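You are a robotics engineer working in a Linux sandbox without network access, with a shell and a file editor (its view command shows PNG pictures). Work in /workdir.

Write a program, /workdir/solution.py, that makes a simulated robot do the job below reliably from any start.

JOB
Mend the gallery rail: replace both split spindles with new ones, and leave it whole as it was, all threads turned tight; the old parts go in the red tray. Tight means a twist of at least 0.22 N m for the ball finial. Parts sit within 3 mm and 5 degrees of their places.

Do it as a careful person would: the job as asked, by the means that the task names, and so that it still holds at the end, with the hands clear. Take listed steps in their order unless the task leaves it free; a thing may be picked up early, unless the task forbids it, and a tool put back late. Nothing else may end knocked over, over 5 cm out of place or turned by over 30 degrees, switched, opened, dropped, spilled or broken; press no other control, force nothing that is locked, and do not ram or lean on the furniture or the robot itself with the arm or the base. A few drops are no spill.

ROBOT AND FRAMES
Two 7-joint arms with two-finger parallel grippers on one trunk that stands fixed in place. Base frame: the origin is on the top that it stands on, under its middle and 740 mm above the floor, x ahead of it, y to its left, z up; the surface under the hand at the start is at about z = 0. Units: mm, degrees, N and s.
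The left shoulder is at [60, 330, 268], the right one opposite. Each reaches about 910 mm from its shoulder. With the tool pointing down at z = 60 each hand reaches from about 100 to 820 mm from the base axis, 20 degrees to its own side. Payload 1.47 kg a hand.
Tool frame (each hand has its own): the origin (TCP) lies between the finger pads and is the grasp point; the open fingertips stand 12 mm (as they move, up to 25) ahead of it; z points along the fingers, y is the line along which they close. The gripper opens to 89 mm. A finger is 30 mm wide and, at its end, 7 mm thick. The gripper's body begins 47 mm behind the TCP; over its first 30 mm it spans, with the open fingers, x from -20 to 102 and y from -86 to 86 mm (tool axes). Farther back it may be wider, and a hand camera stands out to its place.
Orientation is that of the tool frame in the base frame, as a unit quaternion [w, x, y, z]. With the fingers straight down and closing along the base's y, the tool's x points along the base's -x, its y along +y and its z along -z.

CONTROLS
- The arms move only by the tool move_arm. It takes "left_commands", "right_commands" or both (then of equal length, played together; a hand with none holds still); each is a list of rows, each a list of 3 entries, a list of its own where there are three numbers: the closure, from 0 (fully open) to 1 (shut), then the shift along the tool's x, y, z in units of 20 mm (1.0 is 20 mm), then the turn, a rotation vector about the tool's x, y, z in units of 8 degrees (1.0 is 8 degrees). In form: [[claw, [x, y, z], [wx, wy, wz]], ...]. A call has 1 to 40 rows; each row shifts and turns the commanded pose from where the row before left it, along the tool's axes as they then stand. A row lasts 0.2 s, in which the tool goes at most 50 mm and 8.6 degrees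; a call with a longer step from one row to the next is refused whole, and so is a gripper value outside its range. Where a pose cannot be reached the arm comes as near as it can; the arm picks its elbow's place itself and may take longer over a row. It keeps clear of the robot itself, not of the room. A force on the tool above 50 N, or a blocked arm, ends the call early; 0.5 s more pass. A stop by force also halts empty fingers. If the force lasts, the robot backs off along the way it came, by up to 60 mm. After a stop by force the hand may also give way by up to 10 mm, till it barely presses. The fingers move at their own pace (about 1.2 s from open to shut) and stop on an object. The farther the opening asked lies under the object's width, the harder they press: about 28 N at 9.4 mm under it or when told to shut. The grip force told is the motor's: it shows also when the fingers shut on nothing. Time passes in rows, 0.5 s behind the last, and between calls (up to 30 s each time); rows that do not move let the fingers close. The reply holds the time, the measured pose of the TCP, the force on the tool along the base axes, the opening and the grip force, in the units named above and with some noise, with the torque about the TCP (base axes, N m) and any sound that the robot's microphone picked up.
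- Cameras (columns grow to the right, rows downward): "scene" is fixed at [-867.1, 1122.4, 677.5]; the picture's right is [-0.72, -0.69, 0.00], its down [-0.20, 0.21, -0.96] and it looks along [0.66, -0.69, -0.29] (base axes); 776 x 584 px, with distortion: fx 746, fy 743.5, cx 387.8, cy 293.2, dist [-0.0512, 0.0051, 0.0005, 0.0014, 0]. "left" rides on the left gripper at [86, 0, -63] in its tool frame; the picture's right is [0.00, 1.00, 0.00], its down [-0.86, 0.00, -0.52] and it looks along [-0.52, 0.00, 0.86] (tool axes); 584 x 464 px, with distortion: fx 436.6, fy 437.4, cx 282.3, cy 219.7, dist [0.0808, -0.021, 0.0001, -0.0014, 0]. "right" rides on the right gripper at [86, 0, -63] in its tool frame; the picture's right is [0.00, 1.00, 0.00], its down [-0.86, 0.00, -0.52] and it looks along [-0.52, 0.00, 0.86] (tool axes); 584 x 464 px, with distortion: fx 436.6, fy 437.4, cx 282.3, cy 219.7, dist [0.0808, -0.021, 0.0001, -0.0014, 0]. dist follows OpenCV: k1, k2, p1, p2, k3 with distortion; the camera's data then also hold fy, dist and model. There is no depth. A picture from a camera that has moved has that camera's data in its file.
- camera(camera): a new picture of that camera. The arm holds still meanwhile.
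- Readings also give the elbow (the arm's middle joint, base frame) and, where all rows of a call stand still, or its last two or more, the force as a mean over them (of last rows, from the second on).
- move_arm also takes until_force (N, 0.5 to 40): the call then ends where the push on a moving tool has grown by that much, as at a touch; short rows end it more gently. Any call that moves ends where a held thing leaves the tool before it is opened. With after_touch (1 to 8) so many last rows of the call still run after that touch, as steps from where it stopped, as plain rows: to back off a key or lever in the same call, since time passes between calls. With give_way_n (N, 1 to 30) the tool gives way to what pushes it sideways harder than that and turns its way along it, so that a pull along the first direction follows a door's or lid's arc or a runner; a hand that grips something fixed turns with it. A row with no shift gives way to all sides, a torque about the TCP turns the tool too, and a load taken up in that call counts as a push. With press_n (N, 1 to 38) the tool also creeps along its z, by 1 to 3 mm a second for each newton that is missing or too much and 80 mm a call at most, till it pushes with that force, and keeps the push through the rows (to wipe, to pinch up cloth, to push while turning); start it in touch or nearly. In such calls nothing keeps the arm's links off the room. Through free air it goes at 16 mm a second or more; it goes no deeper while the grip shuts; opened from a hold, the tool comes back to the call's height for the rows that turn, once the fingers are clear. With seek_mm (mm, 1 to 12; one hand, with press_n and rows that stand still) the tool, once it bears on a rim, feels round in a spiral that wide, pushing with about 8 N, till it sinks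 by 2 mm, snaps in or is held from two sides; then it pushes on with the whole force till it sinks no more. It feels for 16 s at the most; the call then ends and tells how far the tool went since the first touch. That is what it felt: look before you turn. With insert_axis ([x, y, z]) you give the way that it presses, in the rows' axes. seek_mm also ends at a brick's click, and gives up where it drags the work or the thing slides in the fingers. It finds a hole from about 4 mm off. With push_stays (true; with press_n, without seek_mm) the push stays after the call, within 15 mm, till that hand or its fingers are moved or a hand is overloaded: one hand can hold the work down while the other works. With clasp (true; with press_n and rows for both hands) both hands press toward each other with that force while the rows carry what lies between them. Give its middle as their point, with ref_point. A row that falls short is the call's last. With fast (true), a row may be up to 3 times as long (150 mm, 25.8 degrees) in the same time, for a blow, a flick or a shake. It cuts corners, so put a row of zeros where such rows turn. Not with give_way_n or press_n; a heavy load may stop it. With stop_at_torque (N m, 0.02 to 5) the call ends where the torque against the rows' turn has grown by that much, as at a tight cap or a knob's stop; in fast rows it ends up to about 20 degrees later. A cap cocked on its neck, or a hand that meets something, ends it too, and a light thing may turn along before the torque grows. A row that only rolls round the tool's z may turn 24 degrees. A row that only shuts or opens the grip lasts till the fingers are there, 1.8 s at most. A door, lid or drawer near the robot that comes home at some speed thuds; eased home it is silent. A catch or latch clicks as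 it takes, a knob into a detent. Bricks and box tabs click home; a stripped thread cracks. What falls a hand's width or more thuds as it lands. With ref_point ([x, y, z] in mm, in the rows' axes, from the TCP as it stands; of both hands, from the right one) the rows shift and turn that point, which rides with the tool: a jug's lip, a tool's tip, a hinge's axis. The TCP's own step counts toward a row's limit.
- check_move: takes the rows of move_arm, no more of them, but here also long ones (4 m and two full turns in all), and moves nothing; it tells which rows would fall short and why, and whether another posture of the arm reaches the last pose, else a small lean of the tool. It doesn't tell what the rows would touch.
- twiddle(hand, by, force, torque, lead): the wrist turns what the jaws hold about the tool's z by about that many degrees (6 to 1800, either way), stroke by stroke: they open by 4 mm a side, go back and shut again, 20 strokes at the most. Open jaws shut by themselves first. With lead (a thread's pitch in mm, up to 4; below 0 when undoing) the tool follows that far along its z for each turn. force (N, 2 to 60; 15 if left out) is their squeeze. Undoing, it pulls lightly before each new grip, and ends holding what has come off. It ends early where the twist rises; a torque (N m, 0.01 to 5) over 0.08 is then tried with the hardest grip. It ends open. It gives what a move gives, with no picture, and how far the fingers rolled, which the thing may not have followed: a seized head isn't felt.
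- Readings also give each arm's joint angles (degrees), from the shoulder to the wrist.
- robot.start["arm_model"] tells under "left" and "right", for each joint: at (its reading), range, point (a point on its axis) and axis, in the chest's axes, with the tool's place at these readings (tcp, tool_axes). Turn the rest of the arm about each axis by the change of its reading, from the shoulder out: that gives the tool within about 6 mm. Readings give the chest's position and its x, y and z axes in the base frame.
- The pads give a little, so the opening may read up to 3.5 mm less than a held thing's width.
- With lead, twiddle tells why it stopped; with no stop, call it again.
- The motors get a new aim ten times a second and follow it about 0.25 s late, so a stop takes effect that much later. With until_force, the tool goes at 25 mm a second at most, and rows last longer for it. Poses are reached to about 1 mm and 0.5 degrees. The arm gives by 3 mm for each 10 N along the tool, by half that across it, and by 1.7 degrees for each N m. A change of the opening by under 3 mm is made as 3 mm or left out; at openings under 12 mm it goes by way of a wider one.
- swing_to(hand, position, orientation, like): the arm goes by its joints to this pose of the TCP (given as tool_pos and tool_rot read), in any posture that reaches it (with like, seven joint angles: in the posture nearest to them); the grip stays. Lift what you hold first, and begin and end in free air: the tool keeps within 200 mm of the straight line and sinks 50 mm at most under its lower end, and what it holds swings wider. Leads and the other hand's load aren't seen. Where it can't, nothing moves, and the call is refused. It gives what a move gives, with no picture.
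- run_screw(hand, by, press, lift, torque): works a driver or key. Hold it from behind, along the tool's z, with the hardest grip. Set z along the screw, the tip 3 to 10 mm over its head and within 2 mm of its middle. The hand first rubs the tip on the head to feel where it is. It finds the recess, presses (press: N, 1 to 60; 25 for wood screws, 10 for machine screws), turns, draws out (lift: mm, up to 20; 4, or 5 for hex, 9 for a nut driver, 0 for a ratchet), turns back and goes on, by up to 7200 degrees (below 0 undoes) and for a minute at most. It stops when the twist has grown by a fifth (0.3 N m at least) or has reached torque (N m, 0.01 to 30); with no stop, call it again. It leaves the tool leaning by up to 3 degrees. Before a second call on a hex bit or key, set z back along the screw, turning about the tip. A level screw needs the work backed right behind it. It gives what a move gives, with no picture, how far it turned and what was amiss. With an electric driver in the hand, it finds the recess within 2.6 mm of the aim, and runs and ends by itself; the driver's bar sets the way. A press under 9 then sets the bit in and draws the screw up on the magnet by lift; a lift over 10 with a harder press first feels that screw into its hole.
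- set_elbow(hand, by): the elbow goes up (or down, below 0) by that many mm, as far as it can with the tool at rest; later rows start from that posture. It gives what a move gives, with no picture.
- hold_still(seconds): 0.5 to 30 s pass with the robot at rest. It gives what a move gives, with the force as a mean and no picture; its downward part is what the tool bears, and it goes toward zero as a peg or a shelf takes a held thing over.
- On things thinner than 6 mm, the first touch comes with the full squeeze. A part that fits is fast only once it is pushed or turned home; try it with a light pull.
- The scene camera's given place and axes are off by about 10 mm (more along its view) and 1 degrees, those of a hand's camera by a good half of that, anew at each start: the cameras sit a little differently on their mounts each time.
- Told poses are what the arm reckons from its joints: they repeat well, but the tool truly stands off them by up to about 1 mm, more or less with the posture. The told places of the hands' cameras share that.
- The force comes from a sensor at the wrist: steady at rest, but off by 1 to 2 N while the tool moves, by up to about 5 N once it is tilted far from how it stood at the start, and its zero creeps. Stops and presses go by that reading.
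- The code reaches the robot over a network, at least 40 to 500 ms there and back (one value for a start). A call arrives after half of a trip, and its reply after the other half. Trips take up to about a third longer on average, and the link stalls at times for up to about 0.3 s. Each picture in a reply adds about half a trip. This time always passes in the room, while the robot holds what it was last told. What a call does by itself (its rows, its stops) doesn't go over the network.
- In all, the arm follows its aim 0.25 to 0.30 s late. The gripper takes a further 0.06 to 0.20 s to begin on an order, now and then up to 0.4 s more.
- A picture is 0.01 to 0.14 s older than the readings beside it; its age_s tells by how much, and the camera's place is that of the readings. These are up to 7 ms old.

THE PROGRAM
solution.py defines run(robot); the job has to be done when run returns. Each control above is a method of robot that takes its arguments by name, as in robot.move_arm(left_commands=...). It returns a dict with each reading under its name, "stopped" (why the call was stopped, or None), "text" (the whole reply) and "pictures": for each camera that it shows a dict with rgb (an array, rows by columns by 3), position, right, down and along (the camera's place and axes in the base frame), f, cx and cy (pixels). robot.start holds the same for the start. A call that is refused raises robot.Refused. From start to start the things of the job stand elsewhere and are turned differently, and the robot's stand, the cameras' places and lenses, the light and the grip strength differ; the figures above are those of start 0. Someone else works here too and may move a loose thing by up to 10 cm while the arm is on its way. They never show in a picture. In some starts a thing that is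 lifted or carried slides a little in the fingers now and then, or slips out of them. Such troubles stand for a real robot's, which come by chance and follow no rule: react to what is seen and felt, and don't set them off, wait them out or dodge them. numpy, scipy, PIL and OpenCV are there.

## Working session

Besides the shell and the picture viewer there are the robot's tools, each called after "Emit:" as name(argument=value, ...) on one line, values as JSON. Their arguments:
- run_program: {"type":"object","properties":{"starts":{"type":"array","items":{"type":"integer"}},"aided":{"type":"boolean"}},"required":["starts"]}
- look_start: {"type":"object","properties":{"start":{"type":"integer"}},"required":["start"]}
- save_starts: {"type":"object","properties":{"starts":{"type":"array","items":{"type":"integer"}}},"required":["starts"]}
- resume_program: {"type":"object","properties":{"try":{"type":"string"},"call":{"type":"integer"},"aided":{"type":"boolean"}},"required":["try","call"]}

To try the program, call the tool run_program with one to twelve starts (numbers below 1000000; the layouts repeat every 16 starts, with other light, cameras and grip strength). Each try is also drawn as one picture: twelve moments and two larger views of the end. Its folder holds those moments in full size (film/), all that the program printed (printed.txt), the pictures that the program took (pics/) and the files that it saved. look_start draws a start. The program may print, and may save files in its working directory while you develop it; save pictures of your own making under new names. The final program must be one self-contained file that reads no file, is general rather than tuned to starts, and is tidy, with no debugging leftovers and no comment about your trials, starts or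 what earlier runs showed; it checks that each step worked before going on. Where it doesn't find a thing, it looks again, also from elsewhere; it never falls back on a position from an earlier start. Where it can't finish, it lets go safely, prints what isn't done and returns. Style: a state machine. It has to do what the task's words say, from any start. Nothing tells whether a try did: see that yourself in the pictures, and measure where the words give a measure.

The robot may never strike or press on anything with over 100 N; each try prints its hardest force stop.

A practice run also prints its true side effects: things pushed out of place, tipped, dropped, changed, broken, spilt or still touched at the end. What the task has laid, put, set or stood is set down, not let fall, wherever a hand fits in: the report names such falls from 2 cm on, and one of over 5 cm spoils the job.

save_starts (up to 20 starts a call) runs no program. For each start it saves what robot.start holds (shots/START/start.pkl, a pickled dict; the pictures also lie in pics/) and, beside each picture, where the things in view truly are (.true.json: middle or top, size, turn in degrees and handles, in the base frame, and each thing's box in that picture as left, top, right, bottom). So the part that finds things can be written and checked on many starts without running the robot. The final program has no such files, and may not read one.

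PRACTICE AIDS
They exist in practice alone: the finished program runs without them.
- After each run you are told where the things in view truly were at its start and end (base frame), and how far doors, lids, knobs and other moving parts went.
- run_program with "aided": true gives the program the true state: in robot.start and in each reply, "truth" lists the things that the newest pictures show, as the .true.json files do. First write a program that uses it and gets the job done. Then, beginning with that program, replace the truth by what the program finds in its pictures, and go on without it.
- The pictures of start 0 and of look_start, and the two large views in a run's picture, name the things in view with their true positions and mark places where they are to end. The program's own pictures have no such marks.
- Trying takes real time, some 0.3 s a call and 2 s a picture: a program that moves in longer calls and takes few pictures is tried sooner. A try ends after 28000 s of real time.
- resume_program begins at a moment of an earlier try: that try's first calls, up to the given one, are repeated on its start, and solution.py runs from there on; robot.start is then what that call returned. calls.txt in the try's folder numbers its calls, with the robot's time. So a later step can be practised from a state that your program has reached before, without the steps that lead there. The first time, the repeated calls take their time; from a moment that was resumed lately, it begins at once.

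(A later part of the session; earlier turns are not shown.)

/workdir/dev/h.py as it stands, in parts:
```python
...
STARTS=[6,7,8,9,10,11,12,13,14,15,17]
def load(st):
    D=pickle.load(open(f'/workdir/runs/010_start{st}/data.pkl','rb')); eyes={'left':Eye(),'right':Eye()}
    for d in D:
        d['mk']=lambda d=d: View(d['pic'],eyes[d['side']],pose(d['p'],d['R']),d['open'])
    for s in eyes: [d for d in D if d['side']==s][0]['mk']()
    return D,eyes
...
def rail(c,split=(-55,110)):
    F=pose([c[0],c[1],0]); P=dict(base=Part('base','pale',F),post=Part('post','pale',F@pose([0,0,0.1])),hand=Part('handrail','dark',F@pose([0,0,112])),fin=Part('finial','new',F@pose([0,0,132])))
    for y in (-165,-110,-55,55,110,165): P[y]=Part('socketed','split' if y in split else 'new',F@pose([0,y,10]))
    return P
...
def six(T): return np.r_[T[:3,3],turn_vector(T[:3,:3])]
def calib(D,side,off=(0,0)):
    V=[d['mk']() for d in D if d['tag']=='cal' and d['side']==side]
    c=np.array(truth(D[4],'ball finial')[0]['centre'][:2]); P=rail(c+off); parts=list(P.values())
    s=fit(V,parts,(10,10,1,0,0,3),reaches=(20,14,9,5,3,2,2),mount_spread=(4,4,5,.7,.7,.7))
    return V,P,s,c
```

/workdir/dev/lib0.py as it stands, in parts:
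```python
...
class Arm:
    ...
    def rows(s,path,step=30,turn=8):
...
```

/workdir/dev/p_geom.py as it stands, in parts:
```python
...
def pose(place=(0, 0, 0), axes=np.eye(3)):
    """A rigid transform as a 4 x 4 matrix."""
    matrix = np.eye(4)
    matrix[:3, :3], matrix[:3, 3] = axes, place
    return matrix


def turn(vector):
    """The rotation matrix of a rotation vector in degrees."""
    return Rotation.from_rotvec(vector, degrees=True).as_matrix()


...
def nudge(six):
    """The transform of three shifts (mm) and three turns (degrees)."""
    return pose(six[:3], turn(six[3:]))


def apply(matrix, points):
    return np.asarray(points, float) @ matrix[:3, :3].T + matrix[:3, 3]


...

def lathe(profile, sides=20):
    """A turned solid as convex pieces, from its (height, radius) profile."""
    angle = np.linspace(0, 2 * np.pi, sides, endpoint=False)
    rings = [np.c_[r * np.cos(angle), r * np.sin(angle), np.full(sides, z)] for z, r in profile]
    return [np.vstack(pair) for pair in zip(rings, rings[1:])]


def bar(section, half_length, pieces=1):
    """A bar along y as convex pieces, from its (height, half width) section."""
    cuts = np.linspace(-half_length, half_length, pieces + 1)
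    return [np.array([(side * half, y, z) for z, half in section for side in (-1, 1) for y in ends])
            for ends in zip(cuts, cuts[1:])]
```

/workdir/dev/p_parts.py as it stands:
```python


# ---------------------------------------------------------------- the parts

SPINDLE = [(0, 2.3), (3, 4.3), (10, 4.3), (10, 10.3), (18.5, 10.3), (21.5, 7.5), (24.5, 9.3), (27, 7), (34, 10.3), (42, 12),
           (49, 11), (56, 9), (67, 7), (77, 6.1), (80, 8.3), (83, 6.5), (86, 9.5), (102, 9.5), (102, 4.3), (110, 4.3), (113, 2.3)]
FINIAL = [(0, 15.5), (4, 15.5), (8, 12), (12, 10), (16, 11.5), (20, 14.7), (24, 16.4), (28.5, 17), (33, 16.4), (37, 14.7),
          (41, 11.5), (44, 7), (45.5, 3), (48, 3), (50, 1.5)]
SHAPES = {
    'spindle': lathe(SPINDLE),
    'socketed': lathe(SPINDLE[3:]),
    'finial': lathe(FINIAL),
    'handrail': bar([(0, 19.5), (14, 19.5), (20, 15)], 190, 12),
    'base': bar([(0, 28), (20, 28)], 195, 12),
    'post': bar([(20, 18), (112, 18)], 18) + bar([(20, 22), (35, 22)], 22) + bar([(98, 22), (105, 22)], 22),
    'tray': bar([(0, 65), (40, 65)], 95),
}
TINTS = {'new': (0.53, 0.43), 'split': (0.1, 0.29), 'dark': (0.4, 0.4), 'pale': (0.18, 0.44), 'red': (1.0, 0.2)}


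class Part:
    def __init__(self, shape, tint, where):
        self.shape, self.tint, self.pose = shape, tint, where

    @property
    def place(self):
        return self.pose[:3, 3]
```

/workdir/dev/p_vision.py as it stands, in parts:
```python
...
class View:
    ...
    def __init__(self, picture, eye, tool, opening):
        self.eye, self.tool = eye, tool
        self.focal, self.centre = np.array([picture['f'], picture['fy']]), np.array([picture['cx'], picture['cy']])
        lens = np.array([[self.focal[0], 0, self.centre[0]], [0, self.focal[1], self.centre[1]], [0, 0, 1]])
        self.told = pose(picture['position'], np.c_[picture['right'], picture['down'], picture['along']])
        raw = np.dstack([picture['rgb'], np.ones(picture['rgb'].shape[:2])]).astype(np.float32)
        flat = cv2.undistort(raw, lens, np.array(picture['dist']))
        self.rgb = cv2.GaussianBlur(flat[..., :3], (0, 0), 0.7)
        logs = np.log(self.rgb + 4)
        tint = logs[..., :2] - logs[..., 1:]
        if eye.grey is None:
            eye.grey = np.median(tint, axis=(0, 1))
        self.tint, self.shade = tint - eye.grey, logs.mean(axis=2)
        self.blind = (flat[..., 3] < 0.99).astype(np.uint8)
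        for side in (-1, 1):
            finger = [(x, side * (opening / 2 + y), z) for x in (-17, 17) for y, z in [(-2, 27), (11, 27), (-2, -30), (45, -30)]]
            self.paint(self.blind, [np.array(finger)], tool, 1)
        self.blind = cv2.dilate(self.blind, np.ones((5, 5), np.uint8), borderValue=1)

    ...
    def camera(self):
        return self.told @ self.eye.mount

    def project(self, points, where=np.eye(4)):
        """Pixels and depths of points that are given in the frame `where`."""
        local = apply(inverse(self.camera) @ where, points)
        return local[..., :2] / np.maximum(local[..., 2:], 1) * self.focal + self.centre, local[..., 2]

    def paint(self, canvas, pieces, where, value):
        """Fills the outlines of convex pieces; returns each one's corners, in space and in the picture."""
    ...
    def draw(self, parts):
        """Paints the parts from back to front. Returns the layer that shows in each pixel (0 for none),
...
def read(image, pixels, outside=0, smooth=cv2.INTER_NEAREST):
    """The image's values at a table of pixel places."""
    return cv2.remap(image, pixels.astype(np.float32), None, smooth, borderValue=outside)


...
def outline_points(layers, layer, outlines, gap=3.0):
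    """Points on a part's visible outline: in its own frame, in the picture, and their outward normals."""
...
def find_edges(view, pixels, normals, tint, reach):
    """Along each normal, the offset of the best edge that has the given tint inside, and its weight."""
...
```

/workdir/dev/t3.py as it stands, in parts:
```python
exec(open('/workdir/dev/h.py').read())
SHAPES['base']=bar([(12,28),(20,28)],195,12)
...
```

View /workdir/view/m.png

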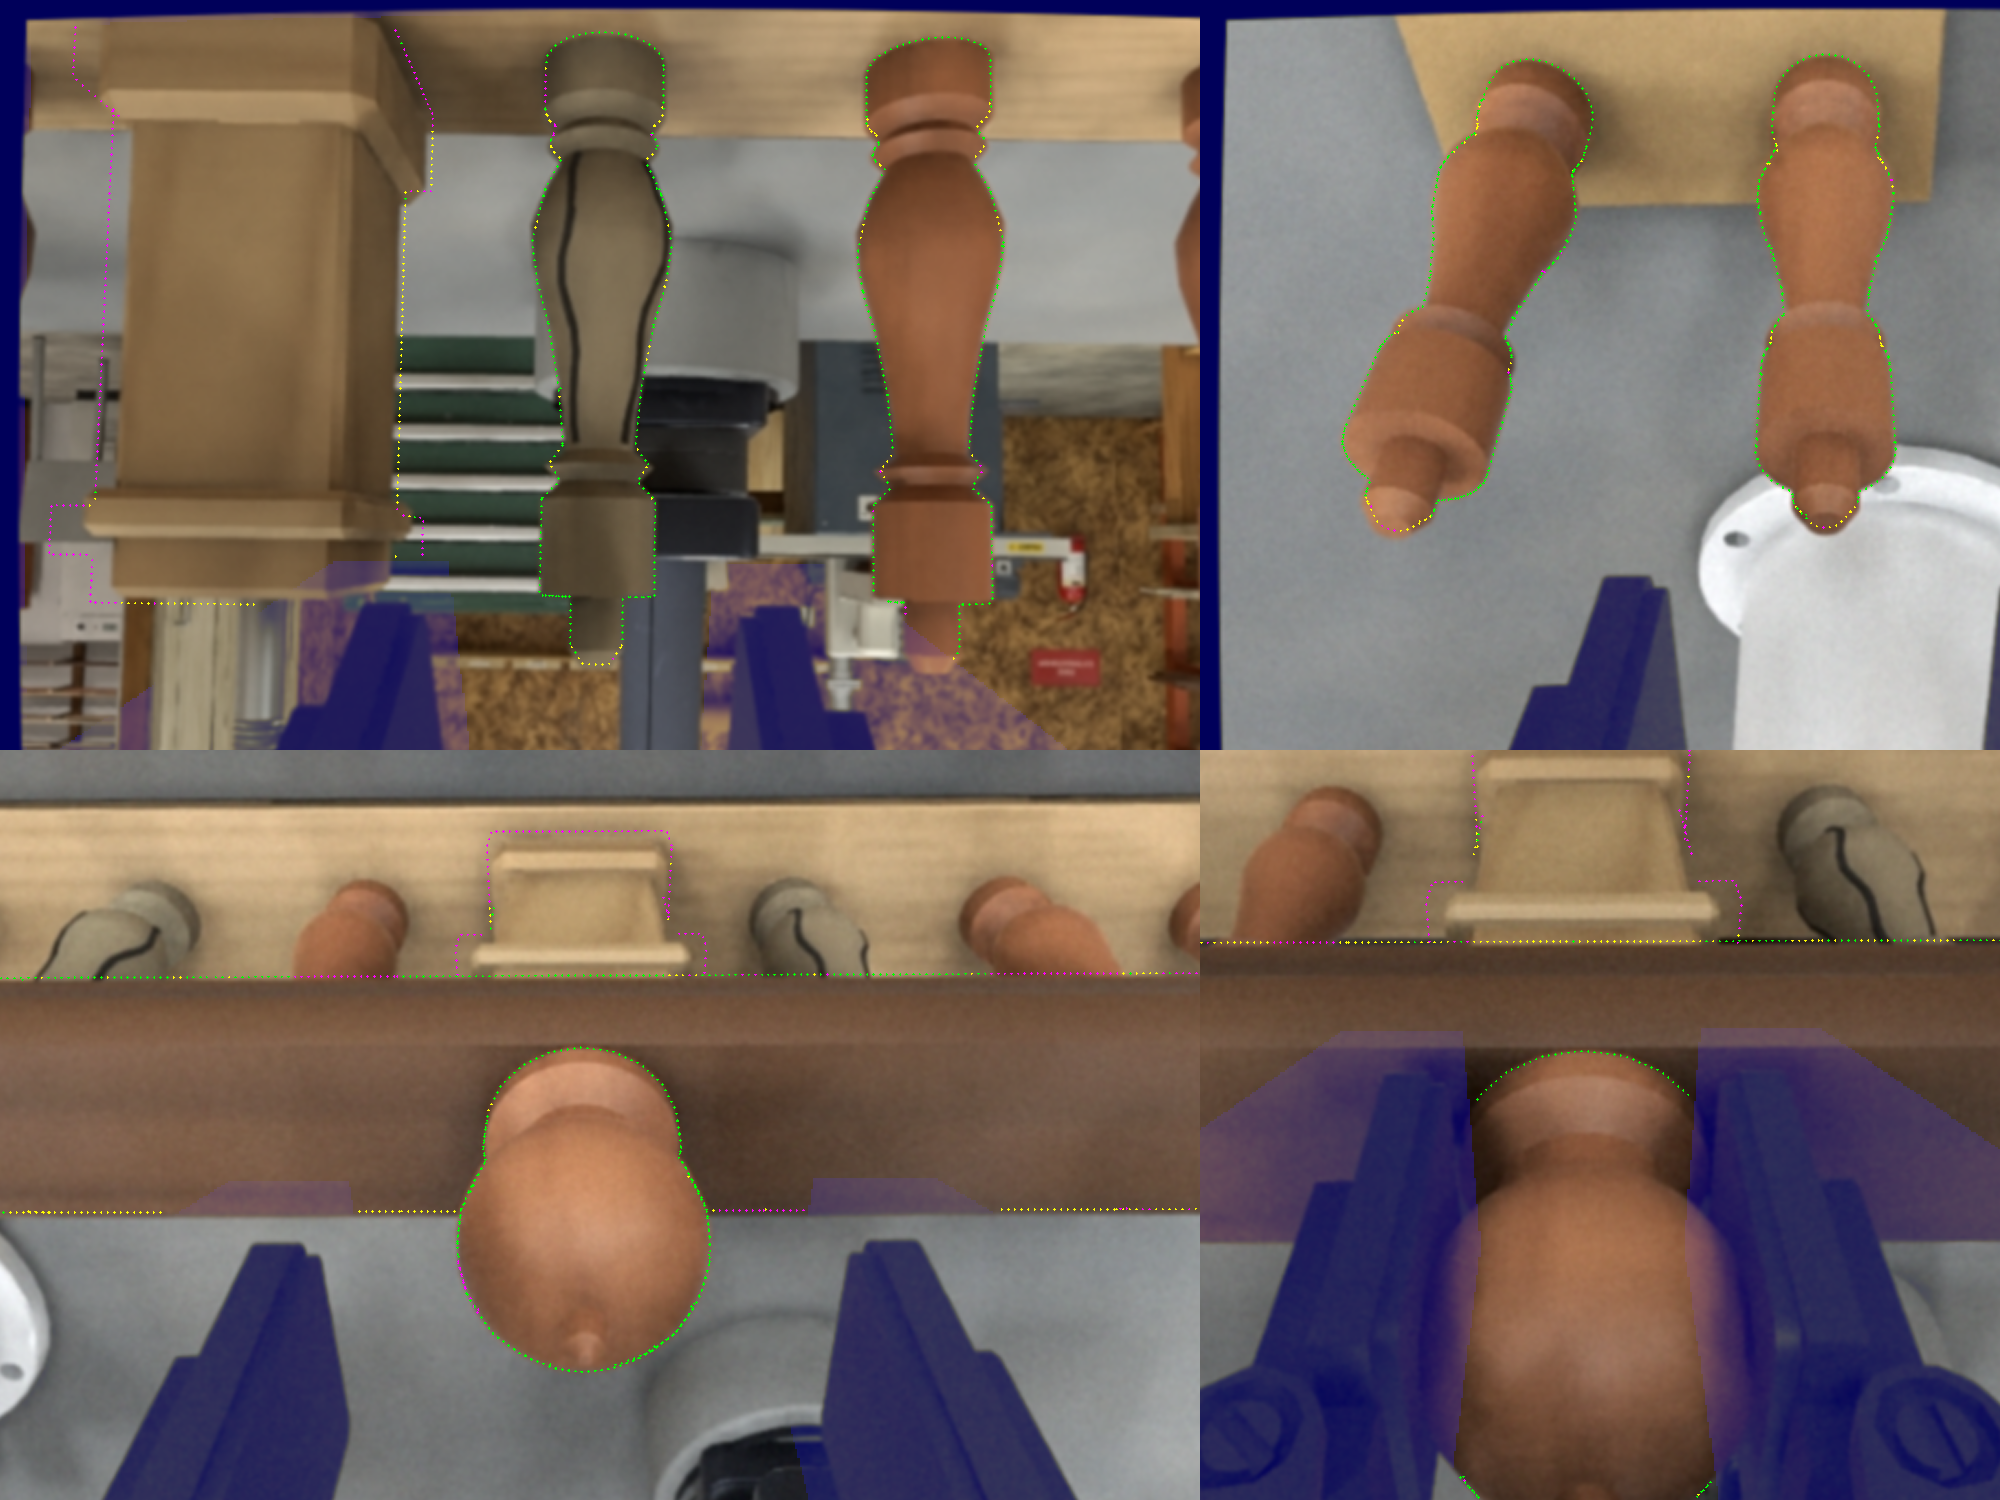

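```bash
cd /workdir && python - <<'E'
import re
s=open('dev/p_vision.py').read()
s=s.replace("""        for side in (-1, 1):
            finger = [(x, side * (opening / 2 + y), z) for x in (-17, 17) for y, z in [(-2, 27), (11, 27), (-2, -30), (45, -30)]]
            self.paint(self.blind, [np.array(finger)], tool, 1)
""","""        if opening is not None:
            tip = fingertips(opening) + 2
            finger = np.array([(x, opening / 2 + y, z) for x in (-16, 16) for y, z in [(-2, tip), (11, tip), (-2, -30), (38, -30)]])
            self.paint(self.blind, [finger, finger * [1, -1, 1]], tool, 1)
""")
open('dev/p_vision.py','w').write(s)
s=open('dev/p_parts.py').read()
s+='''

def fingertips(opening):
    """How far the fingertips stand ahead of the TCP: they move on an arc."""
    return 25 - 13 * (opening / 89) ** 3
'''
s=s.replace("'base': bar([(0, 28), (20, 28)], 195, 12)","'base': bar([(12, 28), (20, 28)], 195, 12)")
open('dev/p_parts.py','w').write(s)
s=open('dev/h.py').read()
s=s.replace("d['open'])","d['open'] if d['open']>37 and not d['tag'].startswith('rail') or d['open']>45 else None)").replace("mount_spread=(4,4,5,.7,.7,.7)","mount_spread=(4,4,9,.6,.6,.6)")
open('dev/h.py','w').write(s)
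E
cat > dev/t4.py <<'E'
exec(open('/workdir/dev/h.py').read())
prof={'socketed':np.array([(10,10.3),(18.5,10.3),(21.5,7.5),(22.5,7.5),(24.5,9.3),(27,7),(34,10.3),(39,11.8),(43,12),(49,11),(56,9),(67,7),(77,6.1),(79.5,8.3),(80.5,8.3),(83,6.5),(86,9.5),(102,9.5),(102,4.3),(110,4.3),(113,2.3)],float),
 'finial':np.array(FINIAL,float),'handrail':np.array([(0,17.5),(3,19.5),(12,19.5),(17,18),(20,15)],float),'base':np.array([(12,28),(20,28)],float)}
half={'handrail':190.,'base':195.}
def build():
    for k in ('socketed','finial'): SHAPES[k]=lathe(prof[k],32)
    for k in half: SHAPES[k]=bar(prof[k],half[k],12)
off={};n=0
for k in prof: off[k]=n; n+=prof[k].size
for k in half: off[k+'L']=n; n+=1
NS=n; p0={k:v.copy() for k,v in prof.items()}; h0=dict(half)
def dshape(kind,pts):
    P=prof[kind]; J=np.zeros((len(pts),3,NS))
    if kind in half: r=np.abs(pts[:,0]); rad=np.c_[np.sign(pts[:,0]),0*r,0*r]; J[:,1,off[kind+'L']]=pts[:,1]/half[kind]
    else: r=np.hypot(pts[:,0],pts[:,1]); rad=np.c_[pts[:,:2]/r[:,None],0*r]
    q=np.c_[pts[:,2],r]; a,b=P[:-1],P[1:]; t=np.clip(np.einsum('nkj,kj->nk',q[:,None]-a,b-a)/np.maximum(((b-a)**2).sum(1),1e-6),0,1)
    k=length(q[:,None]-a-t[...,None]*(b-a),axis=2).argmin(1); t=t[np.arange(len(k)),k]; i=np.arange(len(k))
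    for kk,w in ((k,1-t),(k+1,t)):
        J[i,2,off[kind]+2*kk]+=w
        for c in range(2): J[i,c,off[kind]+2*kk+1]+=w*rad[:,c]
    return J
build(); blocks=[]
for st in STARTS:
    D,eyes=load(st)
    for side in ('right','left'):
        V,P,s,c=calib(D,side); items=[(v,list(P.values())) for v in V]
        first=lambda tag:[d for d in D if d['side']==side and d['tag']==tag]
        sp=[P[y] for y in (-165,-110,-55,55,110,165)]
        for d in first('over')[1:3]+first('finial on'): items.append((d['mk'](),list(P.values())))
        for d in first('rail on')[:1]: items.append((d['mk'](),[p for k,p in P.items() if k!='fin']))
        for d in first('open rail')+first('split before')[:1]: items.append((d['mk'](),[P['base'],P['post']]+sp))
        blocks.append(dict(items=items,P=P,eye=eyes[side],told=[v.told.copy() for v,_ in items],dev=np.zeros((len(items),6)),m=six(eyes[side].mount),r=six(P['base'].pose),st=st,side=side))
for it,reach in enumerate((6,4,3,3,2,2,2)):
    H=np.zeros((NS,NS)); g=np.zeros(NS); sol=[]; tot=[]
    for B in blocks:
        nv=len(B['items']); NN=12+6*nv; rows=[];res=[];ws=[]
        for vi,(v,parts) in enumerate(B['items']):
            L,dr=v.draw(set(parts))
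            for p in parts:
                if p.shape=='post': continue
                pts,nr=outline_points(L,*dr[p])
                if not len(pts): continue
                px=v.project(pts,p.pose)[0]; o,s=find_edges(v,px,nr,p.tint,reach)
                C=inverse(v.camera)@p.pose; Xc=apply(C,pts); nf=nr*v.focal
                G=np.c_[nf/Xc[:,2:],-(nf*Xc[:,:2]).sum(1)/Xc[:,2]**2]
                J=np.zeros((len(pts),NS+NN)); J[:,:NS]=np.einsum('ni,nij->nj',G@C[:3,:3],dshape(p.shape,pts))
                cam=-np.c_[G,np.cross(Xc,G)*np.pi/180]; J[:,NS:NS+6]=cam; J[:,NS+12+6*vi:NS+18+6*vi]=cam
                Gw=G@v.camera[:3,:3].T; Xw=apply(p.pose,pts)-B['P']['base'].place; J[:,NS+6:NS+12]=np.c_[Gw,np.cross(Xw,Gw)*np.pi/180]
                rows.append(J);res.append(o);ws.append(s/(1+(o/(0.35*reach))**2)/4); tot+=list(np.minimum(np.abs(o[s>.15]),2))
        J=np.vstack(rows);o=np.concatenate(res);w=np.concatenate(ws); A=J.T@(w[:,None]*J); b=J.T@(w*o)
        sg=np.r_[4,4,9,.6,.6,.6,5,5,.6,.02,.02,1,np.tile([.5,.5,.5,.06,.06,.06],nv)]; cur=np.r_[B['m'],0,0,B['r'][2],B['r'][3:5],0,B['dev'].ravel()]
        Ann=A[NS:,NS:]+np.diag(1/sg**2); bn=b[NS:]-cur/sg**2; K=np.linalg.solve(Ann,np.c_[A[NS:,:NS],bn])
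        H+=A[:NS,:NS]-A[:NS,NS:]@K[:,:-1]; g+=b[:NS]-A[:NS,NS:]@K[:,-1]; sol.append(K)
    cur=np.r_[np.concatenate([(prof[k]-p0[k]).ravel() for k in prof]),[half[k]-h0[k] for k in half]]; sg=np.full(NS,0.25); sg[1::2]=0.6; sg[-2:]=1
    for k,i in [('socketed',0),('socketed',34),('socketed',36),('finial',0),('handrail',0),('handrail',8),('base',2)]: sg[off[k]+i]=0.01
    ds=np.linalg.solve(H+np.diag(1/sg**2),g-cur/sg**2)
    for k in prof: prof[k]+=ds[off[k]:off[k]+prof[k].size].reshape(-1,2)
    for k in half: half[k]+=ds[off[k+'L']]
    build()
    for B,K in zip(blocks,sol):
        dn=K[:,-1]-K[:,:-1]@ds; B['m']+=dn[:6]; B['eye'].mount=nudge(B['m']); B['dev']+=dn[12:].reshape(-1,6)
        for (v,_),t,dv in zip(B['items'],B['told'],B['dev']): v.told=t@nudge(dv)
        b0=B['P']['base'].pose; B['r']+=dn[6:12]; M=nudge(B['r'])@inverse(b0)
        for p in B['P'].values(): p.pose=M@p.pose
    print(it,np.mean(tot),np.abs(ds).max(),flush=True)
for k in prof: print(k,[tuple(x) for x in prof[k].round(1).tolist()])
print(half)
for B in blocks: print(B['st'],B['side'],B['m'],B['r'],B['dev'].std(0))
pickle.dump({(B['st'],B['side']):(B['m'],B['r']) for B in blocks},open('dev/mounts.pkl','wb'))
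E
time python dev/t4.py
```

```text
0 0.9975849836627818 1.912437548193987
1 0.5992973016375867 1.0808696557753827
2 0.49896138479211727 0.37492480597774275
3 0.4684233119162551 0.22700196600629502
4 0.4195861482196029 0.25795442408777697
5 0.40757075779234536 0.3505543475805347
6 0.3989589200962763 0.374876187875249
socketed [(10.0, 9.8), (18.9, 10.8), (21.6, 8.9), (22.5, 7.3), (25.3, 9.6), (27.0, 6.7), (34.4, 10.2), (39.1, 11.7), (42.8, 11.8), (48.7, 10.7), (56.0, 8.7), (66.9, 6.8), (76.9, 5.7), (79.8, 8.8), (80.1, 8.9), (82.5, 6.6), (85.7, 9.5), (102.0, 9.3), (102.0, 4.5), (110.0, 4.5), (112.8, 2.5)]
finial [(-0.0, 15.4), (4.3, 15.6), (8.0, 11.5), (12.0, 10.0), (15.9, 12.0), (20.0, 15.4), (24.2, 16.9), (28.5, 17.4), (33.0, 16.9), (37.2, 15.3), (41.1, 12.4), (44.3, 7.9), (45.5, 3.0), (48.0, 3.0), (50.0, 1.6)]
handrail [(-0.0, 19.0), (3.0, 20.1), (11.7, 20.2), (16.8, 18.7), (20.0, 15.1)]
base [(13.8, 28.7), (20.0, 28.6)]
{'handrail': np.float64(189.84561156650065), 'base': np.float64(195.44241691232162)}
6 right [ 0.79 -2.44 10.12  0.41  0.31 -0.65] [205.27  75.61   0.66   0.    -0.    -0.02] [0.17 0.33 0.12 0.03 0.01 0.01]
6 left [-2.68 -1.45  9.44 -0.22  0.11 -0.1 ] [204.53  74.71   0.11   0.     0.     0.02] [0.13 0.16 0.22 0.03 0.01 0.02]
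7 right [-2.06 -1.67 -8.35 -0.48  0.71 -0.79] [205.92  75.89   0.73   0.01  -0.    -0.05] [0.19 0.23 0.21 0.04 0.02 0.01]
7 left [-0.56 -3.96  4.64 -0.49  0.45  0.3 ] [205.16  74.71   0.28   0.    -0.     0.12] [0.13 0.18 0.27 0.03 0.01 0.01]
8 right [ 0.76  2.73 -0.11  0.65  0.3   0.31] [205.6   24.77   0.47   0.    -0.     0.07] [0.22 0.21 0.08 0.03 0.01 0.  ]
8 left [ 1.36 -4.16 -5.05  0.1   0.14  0.04] [204.42  25.27   0.16   0.    -0.     0.01] [0.1  0.09 0.16 0.02 0.01 0.01]
9 right [  0.8    1.81 -12.56   0.11  -0.36   0.07] [204.69  75.14   0.57   0.01  -0.    -0.12] [0.13 0.37 0.11 0.03 0.02 0.02]
9 left [ 4.52  0.77  0.9   0.41 -0.47 -0.23] [204.1   76.33   0.16   0.02  -0.     0.03] [0.19 0.12 0.18 0.02 0.03 0.02]
10 right [-0.37 -1.16 14.45  0.3  -0.15  0.2 ] [205.87  74.33   0.49  -0.01  -0.     0.06] [0.11 0.21 0.19 0.02 0.02 0.01]
10 left [-0.87 -0.59 10.93 -0.37  0.31 -0.14] [204.54  74.26   0.13  -0.    -0.     0.04] [0.18 0.15 0.13 0.03 0.02 0.02]
11 right [ 4.91  2.49 -6.53 -0.07 -0.19 -0.64] [205.9   74.26   0.37  -0.01   0.     0.15] [0.13 0.28 0.1  0.03 0.01 0.01]
11 left [-0.44  7.6   0.1   0.52 -0.48  0.27] [204.64  74.61   0.09  -0.    -0.     0.07] [0.17 0.11 0.12 0.03 0.02 0.01]
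12 right [ 2.2  -1.22 -1.27 -0.36 -0.    0.46] [205.42  75.54   0.56   0.     0.     0.1 ] [0.14 0.24 0.08 0.03 0.   0.01]
12 left [-3.61  4.04 18.26  0.05 -0.63  0.16] [204.1   74.34   0.18  -0.     0.     0.05] [0.1  0.17 0.23 0.03 0.01 0.01]
13 right [-4.03  0.59 -1.96 -0.06 -0.06 -0.47] [204.14  76.21   0.53   0.     0.     0.01] [0.08 0.3  0.11 0.03 0.01 0.01]
13 left [-5.17  2.69 -0.91 -0.67  1.09 -0.21] [206.33  74.62  -0.07  -0.    -0.01   0.07] [0.18 0.14 0.2  0.03 0.01 0.02]
14 right [ 6.09  3.44  0.04 -0.35  0.01 -0.76] [204.88  74.3    0.44   0.    -0.     0.02] [0.1  0.21 0.09 0.02 0.01 0.01]
14 left [ 1.06 -2.54 -3.47 -0.37  0.22  0.41] [204.17  76.72   0.13   0.02  -0.01  -0.17] [0.21 0.11 0.2  0.03 0.02 0.03]
15 right [ 4.95  0.07 -9.62  0.28 -0.16 -0.42] [203.87  74.51   0.6   -0.     0.01   0.08] [0.14 0.35 0.1  0.03 0.01 0.01]
15 left [-0.65  3.72  6.55 -0.35  0.19  0.37] [204.59  74.53   0.26  -0.01  -0.     0.1 ] [0.09 0.18 0.15 0.03 0.02 0.01]
17 right [ 1.91  3.68 -6.79  0.11  0.11  0.36] [205.03 -25.8    0.47  -0.    -0.     0.11] [0.12 0.26 0.1  0.02 0.01 0.01]
17 left [ 0.77 -4.36 12.37  0.01 -0.42 -0.02] [204.61 -25.2    0.16  -0.01  -0.     0.07] [0.15 0.07 0.12 0.03 0.01 0.02]
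real	0m42.212s
user	0m55.697s
sys	0m2.139s
```

```bash
cd /workdir && python - <<'E'
s=open('dev/p_parts.py').read()
a=s.index('SPINDLE = ');b=s.index("TINTS =")
s=s[:a]+'''SPINDLE = [(0, 2.5), (3, 4.5), (10, 4.5), (10, 10), (19, 10.6), (22.5, 7.5), (25.3, 9.5), (27, 6.7), (34.5, 10.2),
           (39, 11.7), (43, 11.8), (49, 10.7), (56, 8.7), (67, 6.8), (77, 5.7), (80, 8.9), (82.5, 6.6), (85.7, 9.5),
           (102, 9.4), (102, 4.5), (110, 4.5), (113, 2.5)]
FINIAL = [(0, 15.4), (4.3, 15.6), (8, 11.5), (12, 10), (16, 12), (20, 15.4), (24.2, 16.9), (28.5, 17.4), (33, 16.9),
          (37.2, 15.3), (41.1, 12.4), (44.3, 7.9), (45.5, 3), (48, 3), (50, 1.6)]
SHAPES = {
    'spindle': lathe(SPINDLE),
    'socketed': lathe(SPINDLE[3:]),
    'finial': lathe(FINIAL),
    'handrail': bar([(0, 19), (3, 20.1), (11.7, 20.2), (16.8, 18.7), (20, 15.1)], 190, 12),
    'base': bar([(13.8, 28.6), (20, 28.6)], 195.4, 12),
    'post': bar([(20, 16.5), (112, 16.5)], 16.5) + bar([(20, 19), (34, 19)], 19) + bar([(98, 19), (103, 19)], 19),
    'tray': bar([(0, 65), (40, 65)], 95),
}
'''+s[b:]
open('dev/p_parts.py','w').write(s)
s=open('dev/p_geom.py').read().replace('sides=20','sides=32');open('dev/p_geom.py','w').write(s)
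E
cat > dev/t5.py <<'E'
exec(open('/workdir/dev/h.py').read())
M=pickle.load(open('dev/mounts.pkl','rb'))
import matplotlib; matplotlib.use('Agg'); import matplotlib.pyplot as plt
acc={}
for st in STARTS:
    D,eyes=load(st)
    for side in ('right','left'):
        m,r=M[st,side]; eyes[side].mount=nudge(m); P=rail(r[:2]); P['tray']=Part('tray','red',pose([275,r[1]-320,0],turn([0,0,90]))); loc={}; tab=[]
        for d in D:
            if d['side']==side and d['tag'] in('cal','over','finial on'):
                v=d['mk'](); L,dr=v.draw(set(P.values()))
                for k,p in P.items():
                    mk=cv2.erode((L==dr[p][0]).astype(np.uint8),np.ones((5,5)))>0
                    name=k if isinstance(k,str) else p.tint
                    if mk.sum(): loc.setdefault(name,[]).append(np.c_[v.tint[mk],v.shade[mk]-np.median(v.shade)][::7])
                mk=(L==0)
                if d['tag']=='over': loc.setdefault('table',[]).append(np.c_[v.tint[mk],v.shade[mk]-np.median(v.shade)][::70]); tab.append(np.median(v.tint,axis=(0,1))[0])
        print(st,side[0],eyes[side].grey,'tab %.2f..%.2f'%(min(tab),max(tab)),*[k[:4]+str(np.median(np.vstack(loc[k]),0)) for k in('new','fin','hand','split','base','tray')])
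        for k in loc: acc.setdefault(k,[]).extend(loc[k])
fig,ax=plt.subplots(1,2,figsize=(18,8))
for k in acc:
    a=np.vstack(acc[k]); a=a[np.random.permutation(len(a))[:2500]]; ax[0].plot(a[:,0],a[:,1],'.',ms=2,label=k); ax[1].plot(a[:,0],a[:,2],'.',ms=2)
ax[0].legend(markerscale=8);ax[0].set_xlim(-.2,1.3);ax[0].set_ylim(-.2,.8);ax[1].set_xlim(-.2,1.3);ax[0].grid();ax[1].grid();plt.tight_layout();plt.savefig('view/m.png',dpi=90)
E
python dev/t5.py
```

```text
Traceback (most recent call last):
  File "/workdir/dev/t5.py", line 3, in <module>
    import matplotlib; matplotlib.use('Agg'); import matplotlib.pyplot as plt
    ^^^^^^^^^^^^^^^^^
ModuleNotFoundError: No module named 'matplotlib'
```

View /workdir/view/m.png

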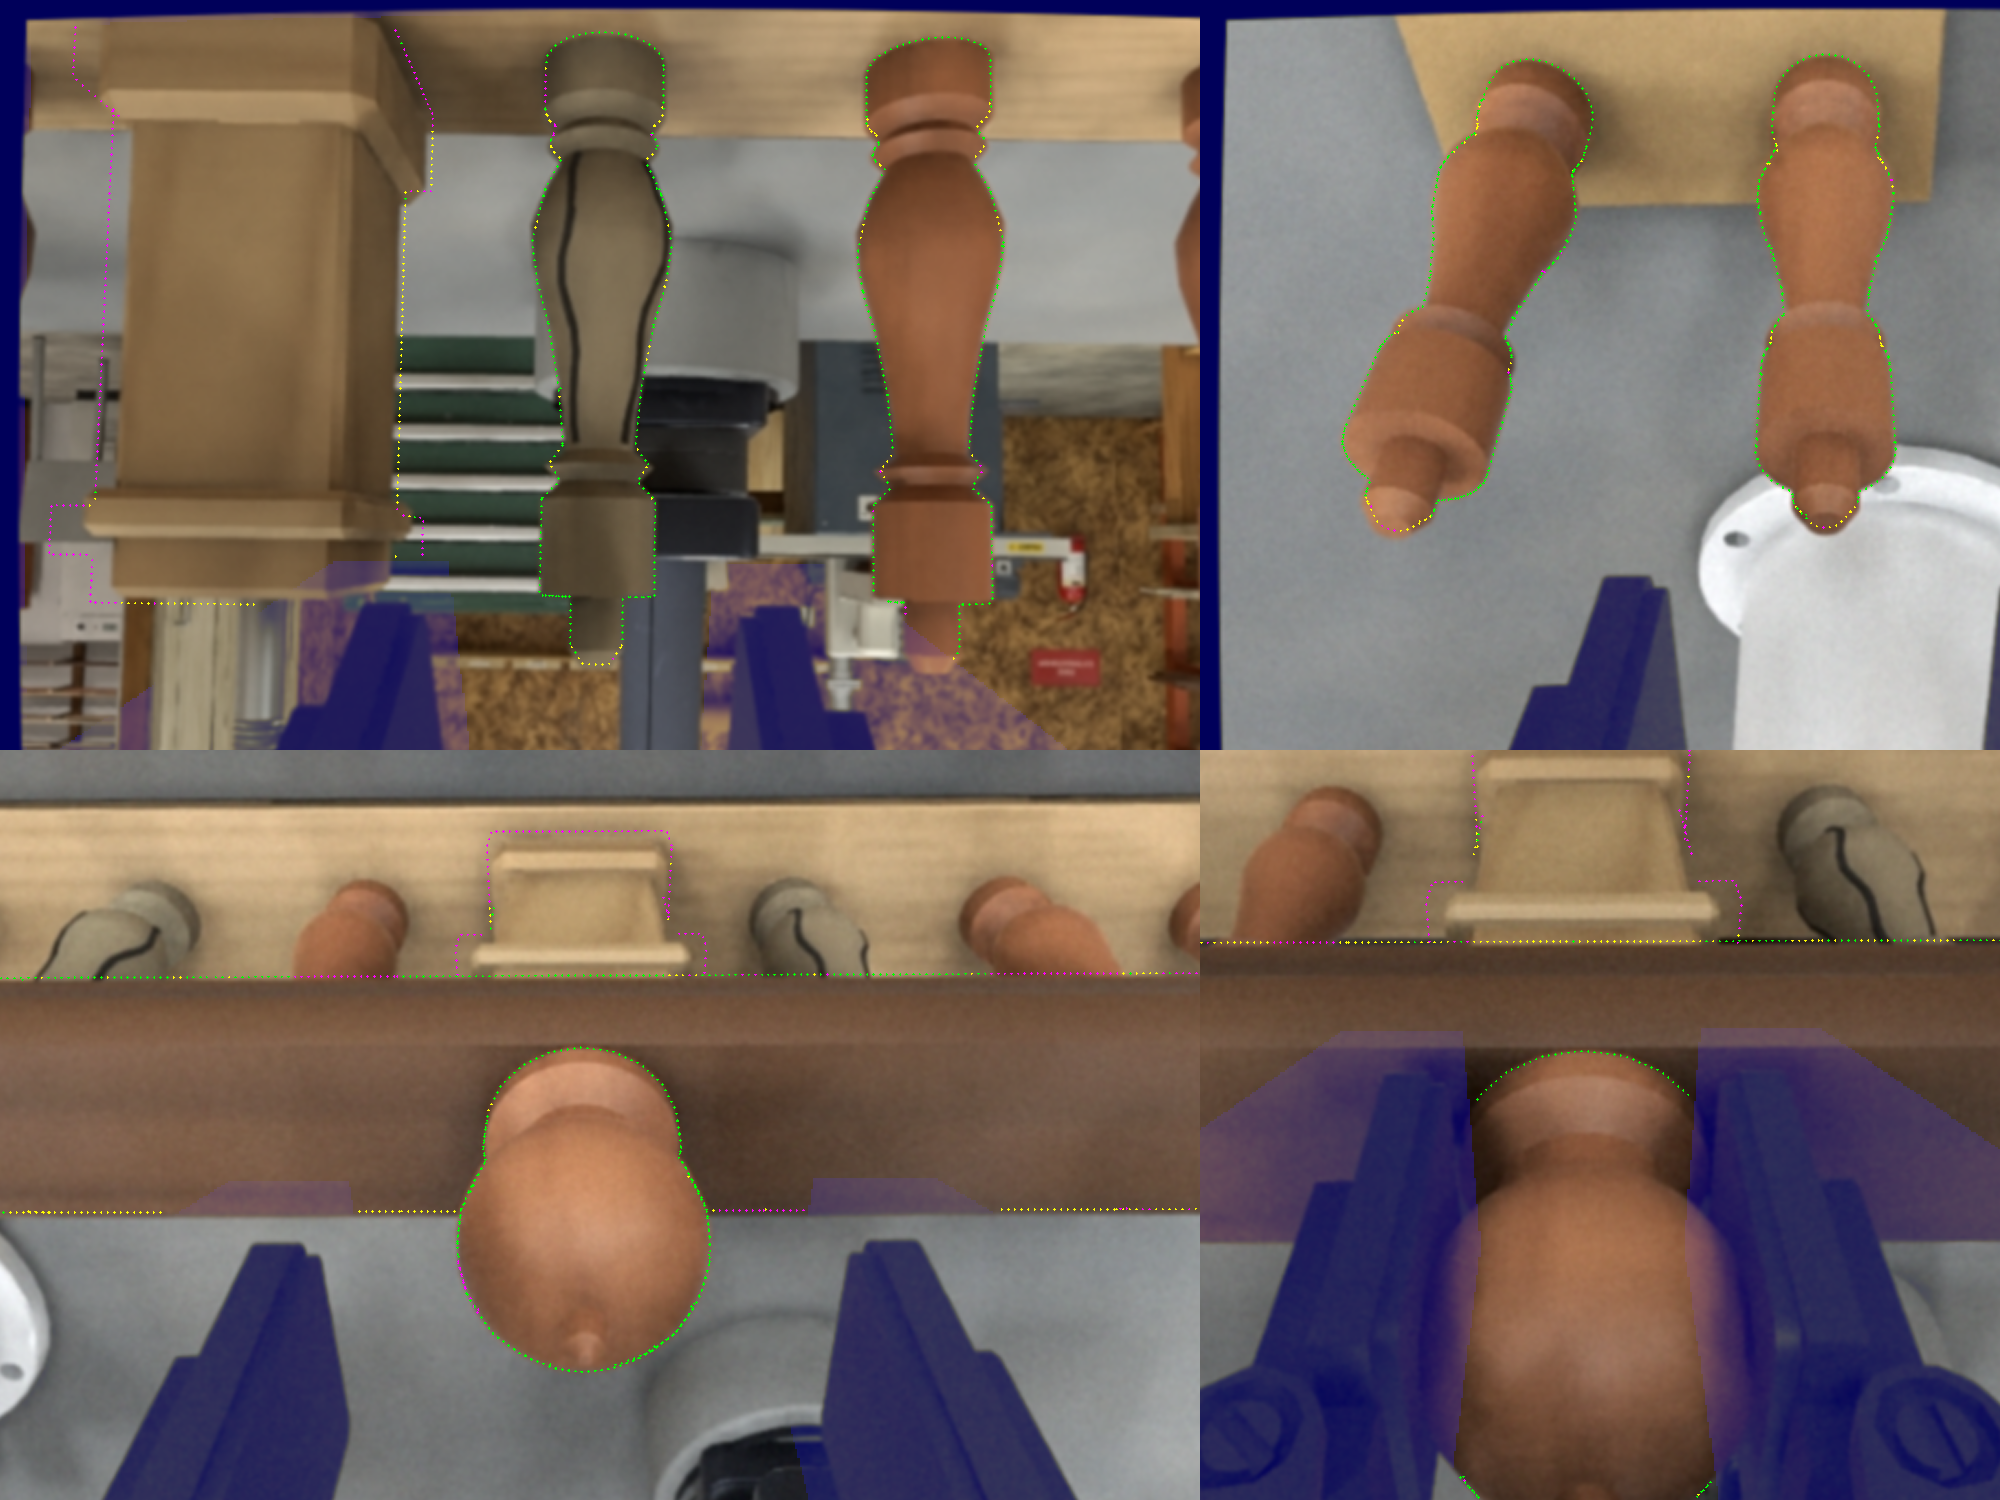

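```bash
cd /workdir && python - <<'E'
s=open('dev/t5.py').read()
s=s.replace("import matplotlib; matplotlib.use('Agg'); import matplotlib.pyplot as plt\n","")
s=s[:s.index('fig,ax')]+'''im=np.full((600,1500,3),255,np.uint8); cols=[(0,0,0),(255,0,0),(0,160,0),(0,0,255),(255,0,255),(0,160,255),(200,200,0),(120,120,120)]
for t in np.arange(-.2,1.3,.1):
    for o in (0,750): cv2.line(im,(o+int((t+.2)*500),0),(o+int((t+.2)*500),600),(225,)*3); cv2.putText(im,'%.1f'%t,(o+int((t+.2)*500),595),0,.35,0)
    cv2.line(im,(0,int(500-t*500)),(740,int(500-t*500)),(225,)*3); cv2.putText(im,'%.1f'%t,(0,int(500-t*500)),0,.35,0)
for t in np.arange(-1.5,1,.5): cv2.putText(im,'%.1f'%t,(750,int(200-t*200)),0,.35,0)
for i,k in enumerate(acc):
    a=np.vstack(acc[k]); a=a[np.random.permutation(len(a))[:2500]]; cv2.putText(im,k,(600,20+15*i),0,.5,cols[i])
    for p in a: cv2.circle(im,(int((p[0]+.2)*500),int(500-p[1]*500)),0,cols[i]); cv2.circle(im,(750+int((p[0]+.2)*500),int(200-p[2]*200)),0,cols[i])
cv2.imwrite('view/m.png',im)
'''
open('dev/t5.py','w').write(s)
E
python dev/t5.py
```

```text
6 r [-0.02 -0.  ] tab -0.00..0.00 new[ 0.43  0.36 -0.34] fin[ 0.39  0.31 -0.14] hand[ 0.26  0.19 -0.36] spli[ 0.11  0.21 -0.21] base[0.18 0.27 0.06] tray[ 0.71  0.13 -0.43]
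6 l [0.02 0.02] tab -0.00..0.00 new[ 0.44  0.37 -0.26] fin[0.39 0.32 0.  ] hand[ 0.27  0.21 -0.31] spli[ 0.12  0.21 -0.15] base[0.18 0.27 0.14] tray[ 0.73  0.14 -0.43]
7 r [0.03 0.04] tab -0.00..0.00 new[ 0.43  0.36 -0.31] fin[ 0.39  0.31 -0.11] hand[ 0.25  0.19 -0.34] spli[ 0.11  0.21 -0.19] base[0.17 0.27 0.08] tray[ 0.72  0.14 -0.44]
7 l [0.03 0.04] tab 0.00..0.00 new[ 0.44  0.38 -0.28] fin[0.4  0.32 0.01] hand[ 0.27  0.21 -0.29] spli[ 0.12  0.22 -0.18] base[0.18 0.28 0.14] tray[ 0.75  0.15 -0.48]
8 r [-0.09 -0.02] tab -0.01..0.00 new[ 0.43  0.35 -0.35] fin[ 0.4   0.3  -0.14] hand[ 0.24  0.18 -0.35] spli[ 0.11  0.2  -0.23] base[0.18 0.26 0.11] tray[ 0.7   0.12 -0.47]
8 l [-0.1  -0.04] tab 0.00..0.01 new[ 0.44  0.36 -0.35] fin[ 0.4   0.31 -0.07] hand[ 0.26  0.19 -0.31] spli[ 0.12  0.21 -0.22] base[0.19 0.27 0.14] tray[ 0.73  0.12 -0.58]
9 r [-0.04 -0.01] tab -0.01..0.00 new[ 0.41  0.34 -0.37] fin[ 0.38  0.29 -0.15] hand[ 0.24  0.18 -0.34] spli[ 0.11  0.2  -0.27] base[0.17 0.25 0.08] tray[ 0.69  0.12 -0.41]
9 l [-0.1  -0.03] tab -0.00..0.00 new[ 0.43  0.35 -0.35] fin[ 0.4   0.3  -0.06] hand[ 0.26  0.19 -0.32] spli[ 0.11  0.21 -0.24] base[0.18 0.26 0.14] tray[ 0.72  0.13 -0.42]
10 r [-0.06  0.  ] tab -0.00..0.00 new[ 0.43  0.36 -0.37] fin[ 0.4   0.31 -0.14] hand[ 0.25  0.19 -0.37] spli[ 0.11  0.21 -0.27] base[0.18 0.27 0.07] tray[ 0.69  0.12 -0.38]
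10 l [-0.13 -0.04] tab -0.00..0.01 new[ 0.44  0.36 -0.29] fin[0.4  0.31 0.01] hand[ 0.26  0.2  -0.31] spli[ 0.12  0.21 -0.19] base[0.19 0.27 0.16] tray[ 0.71  0.12 -0.39]
11 r [0.   0.04] tab -0.00..0.00 new[ 0.43  0.36 -0.28] fin[ 0.39  0.31 -0.08] hand[ 0.26  0.2  -0.31] spli[ 0.11  0.21 -0.16] base[0.18 0.27 0.1 ] tray[ 0.71  0.14 -0.4 ]
11 l [-0.02  0.  ] tab -0.00..0.00 new[ 0.43  0.36 -0.2 ] fin[0.39 0.31 0.04] hand[ 0.27  0.21 -0.26] spli[ 0.11  0.21 -0.07] base[0.18 0.27 0.19] tray[ 0.7   0.13 -0.37]
12 r [-0.03  0.01] tab 0.00..0.00 new[ 0.44  0.37 -0.33] fin[ 0.4   0.32 -0.13] hand[ 0.26  0.2  -0.35] spli[ 0.12  0.21 -0.21] base[0.19 0.28 0.08] tray[ 0.71  0.13 -0.4 ]
12 l [0.05 0.06] tab -0.00..0.00 new[ 0.44  0.38 -0.27] fin[0.4  0.32 0.02] hand[ 0.27  0.21 -0.31] spli[ 0.12  0.22 -0.18] base[0.19 0.28 0.17] tray[ 0.73  0.14 -0.42]
13 r [-0.06 -0.  ] tab -0.00..0.00 new[ 0.43  0.35 -0.36] fin[ 0.39  0.31 -0.13] hand[ 0.25  0.18 -0.33] spli[ 0.11  0.21 -0.26] base[0.18 0.27 0.07] tray[ 0.69  0.12 -0.39]
13 l [-0.05  0.02] tab -0.00..0.00 new[ 0.43  0.37 -0.28] fin[0.39 0.31 0.  ] hand[ 0.26  0.2  -0.27] spli[ 0.12  0.22 -0.2 ] base[0.18 0.27 0.17] tray[ 0.72  0.13 -0.37]
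14 r [-0.08 -0.03] tab -0.01..0.00 new[ 0.43  0.35 -0.39] fin[ 0.39  0.3  -0.14] hand[ 0.24  0.18 -0.33] spli[ 0.11  0.21 -0.28] base[0.18 0.26 0.1 ] tray[ 0.7   0.12 -0.46]
14 l [-0.1  -0.04] tab -0.00..0.01 new[ 0.43  0.36 -0.38] fin[ 0.4   0.31 -0.08] hand[ 0.25  0.18 -0.31] spli[ 0.12  0.21 -0.27] base[0.18 0.26 0.15] tray[ 0.73  0.13 -0.51]
15 r [-0.04  0.03] tab -0.00..0.00 new[ 0.42  0.36 -0.41] fin[ 0.39  0.31 -0.16] hand[ 0.25  0.19 -0.35] spli[ 0.11  0.22 -0.32] base[0.17 0.27 0.06] tray[ 0.69  0.12 -0.42]
15 l [-0.11 -0.03] tab 0.00..0.00 new[ 0.43  0.36 -0.33] fin[ 0.39  0.31 -0.01] hand[ 0.26  0.19 -0.29] spli[ 0.12  0.21 -0.25] base[0.18 0.27 0.15] tray[ 0.71  0.12 -0.43]
17 r [-0.04  0.01] tab -0.01..0.00 new[ 0.43  0.36 -0.36] fin[ 0.4   0.31 -0.1 ] hand[ 0.25  0.19 -0.38] spli[ 0.11  0.21 -0.25] base[0.18 0.27 0.1 ] tray[ 0.73  0.14 -0.5 ]
17 l [-0.12 -0.  ] tab -0.00..0.01 new[ 0.44  0.37 -0.37] fin[ 0.4   0.31 -0.04] hand[ 0.26  0.19 -0.31] spli[ 0.11  0.21 -0.25] base[0.19 0.27 0.15] tray[ 0.83  0.16 -0.75]
```

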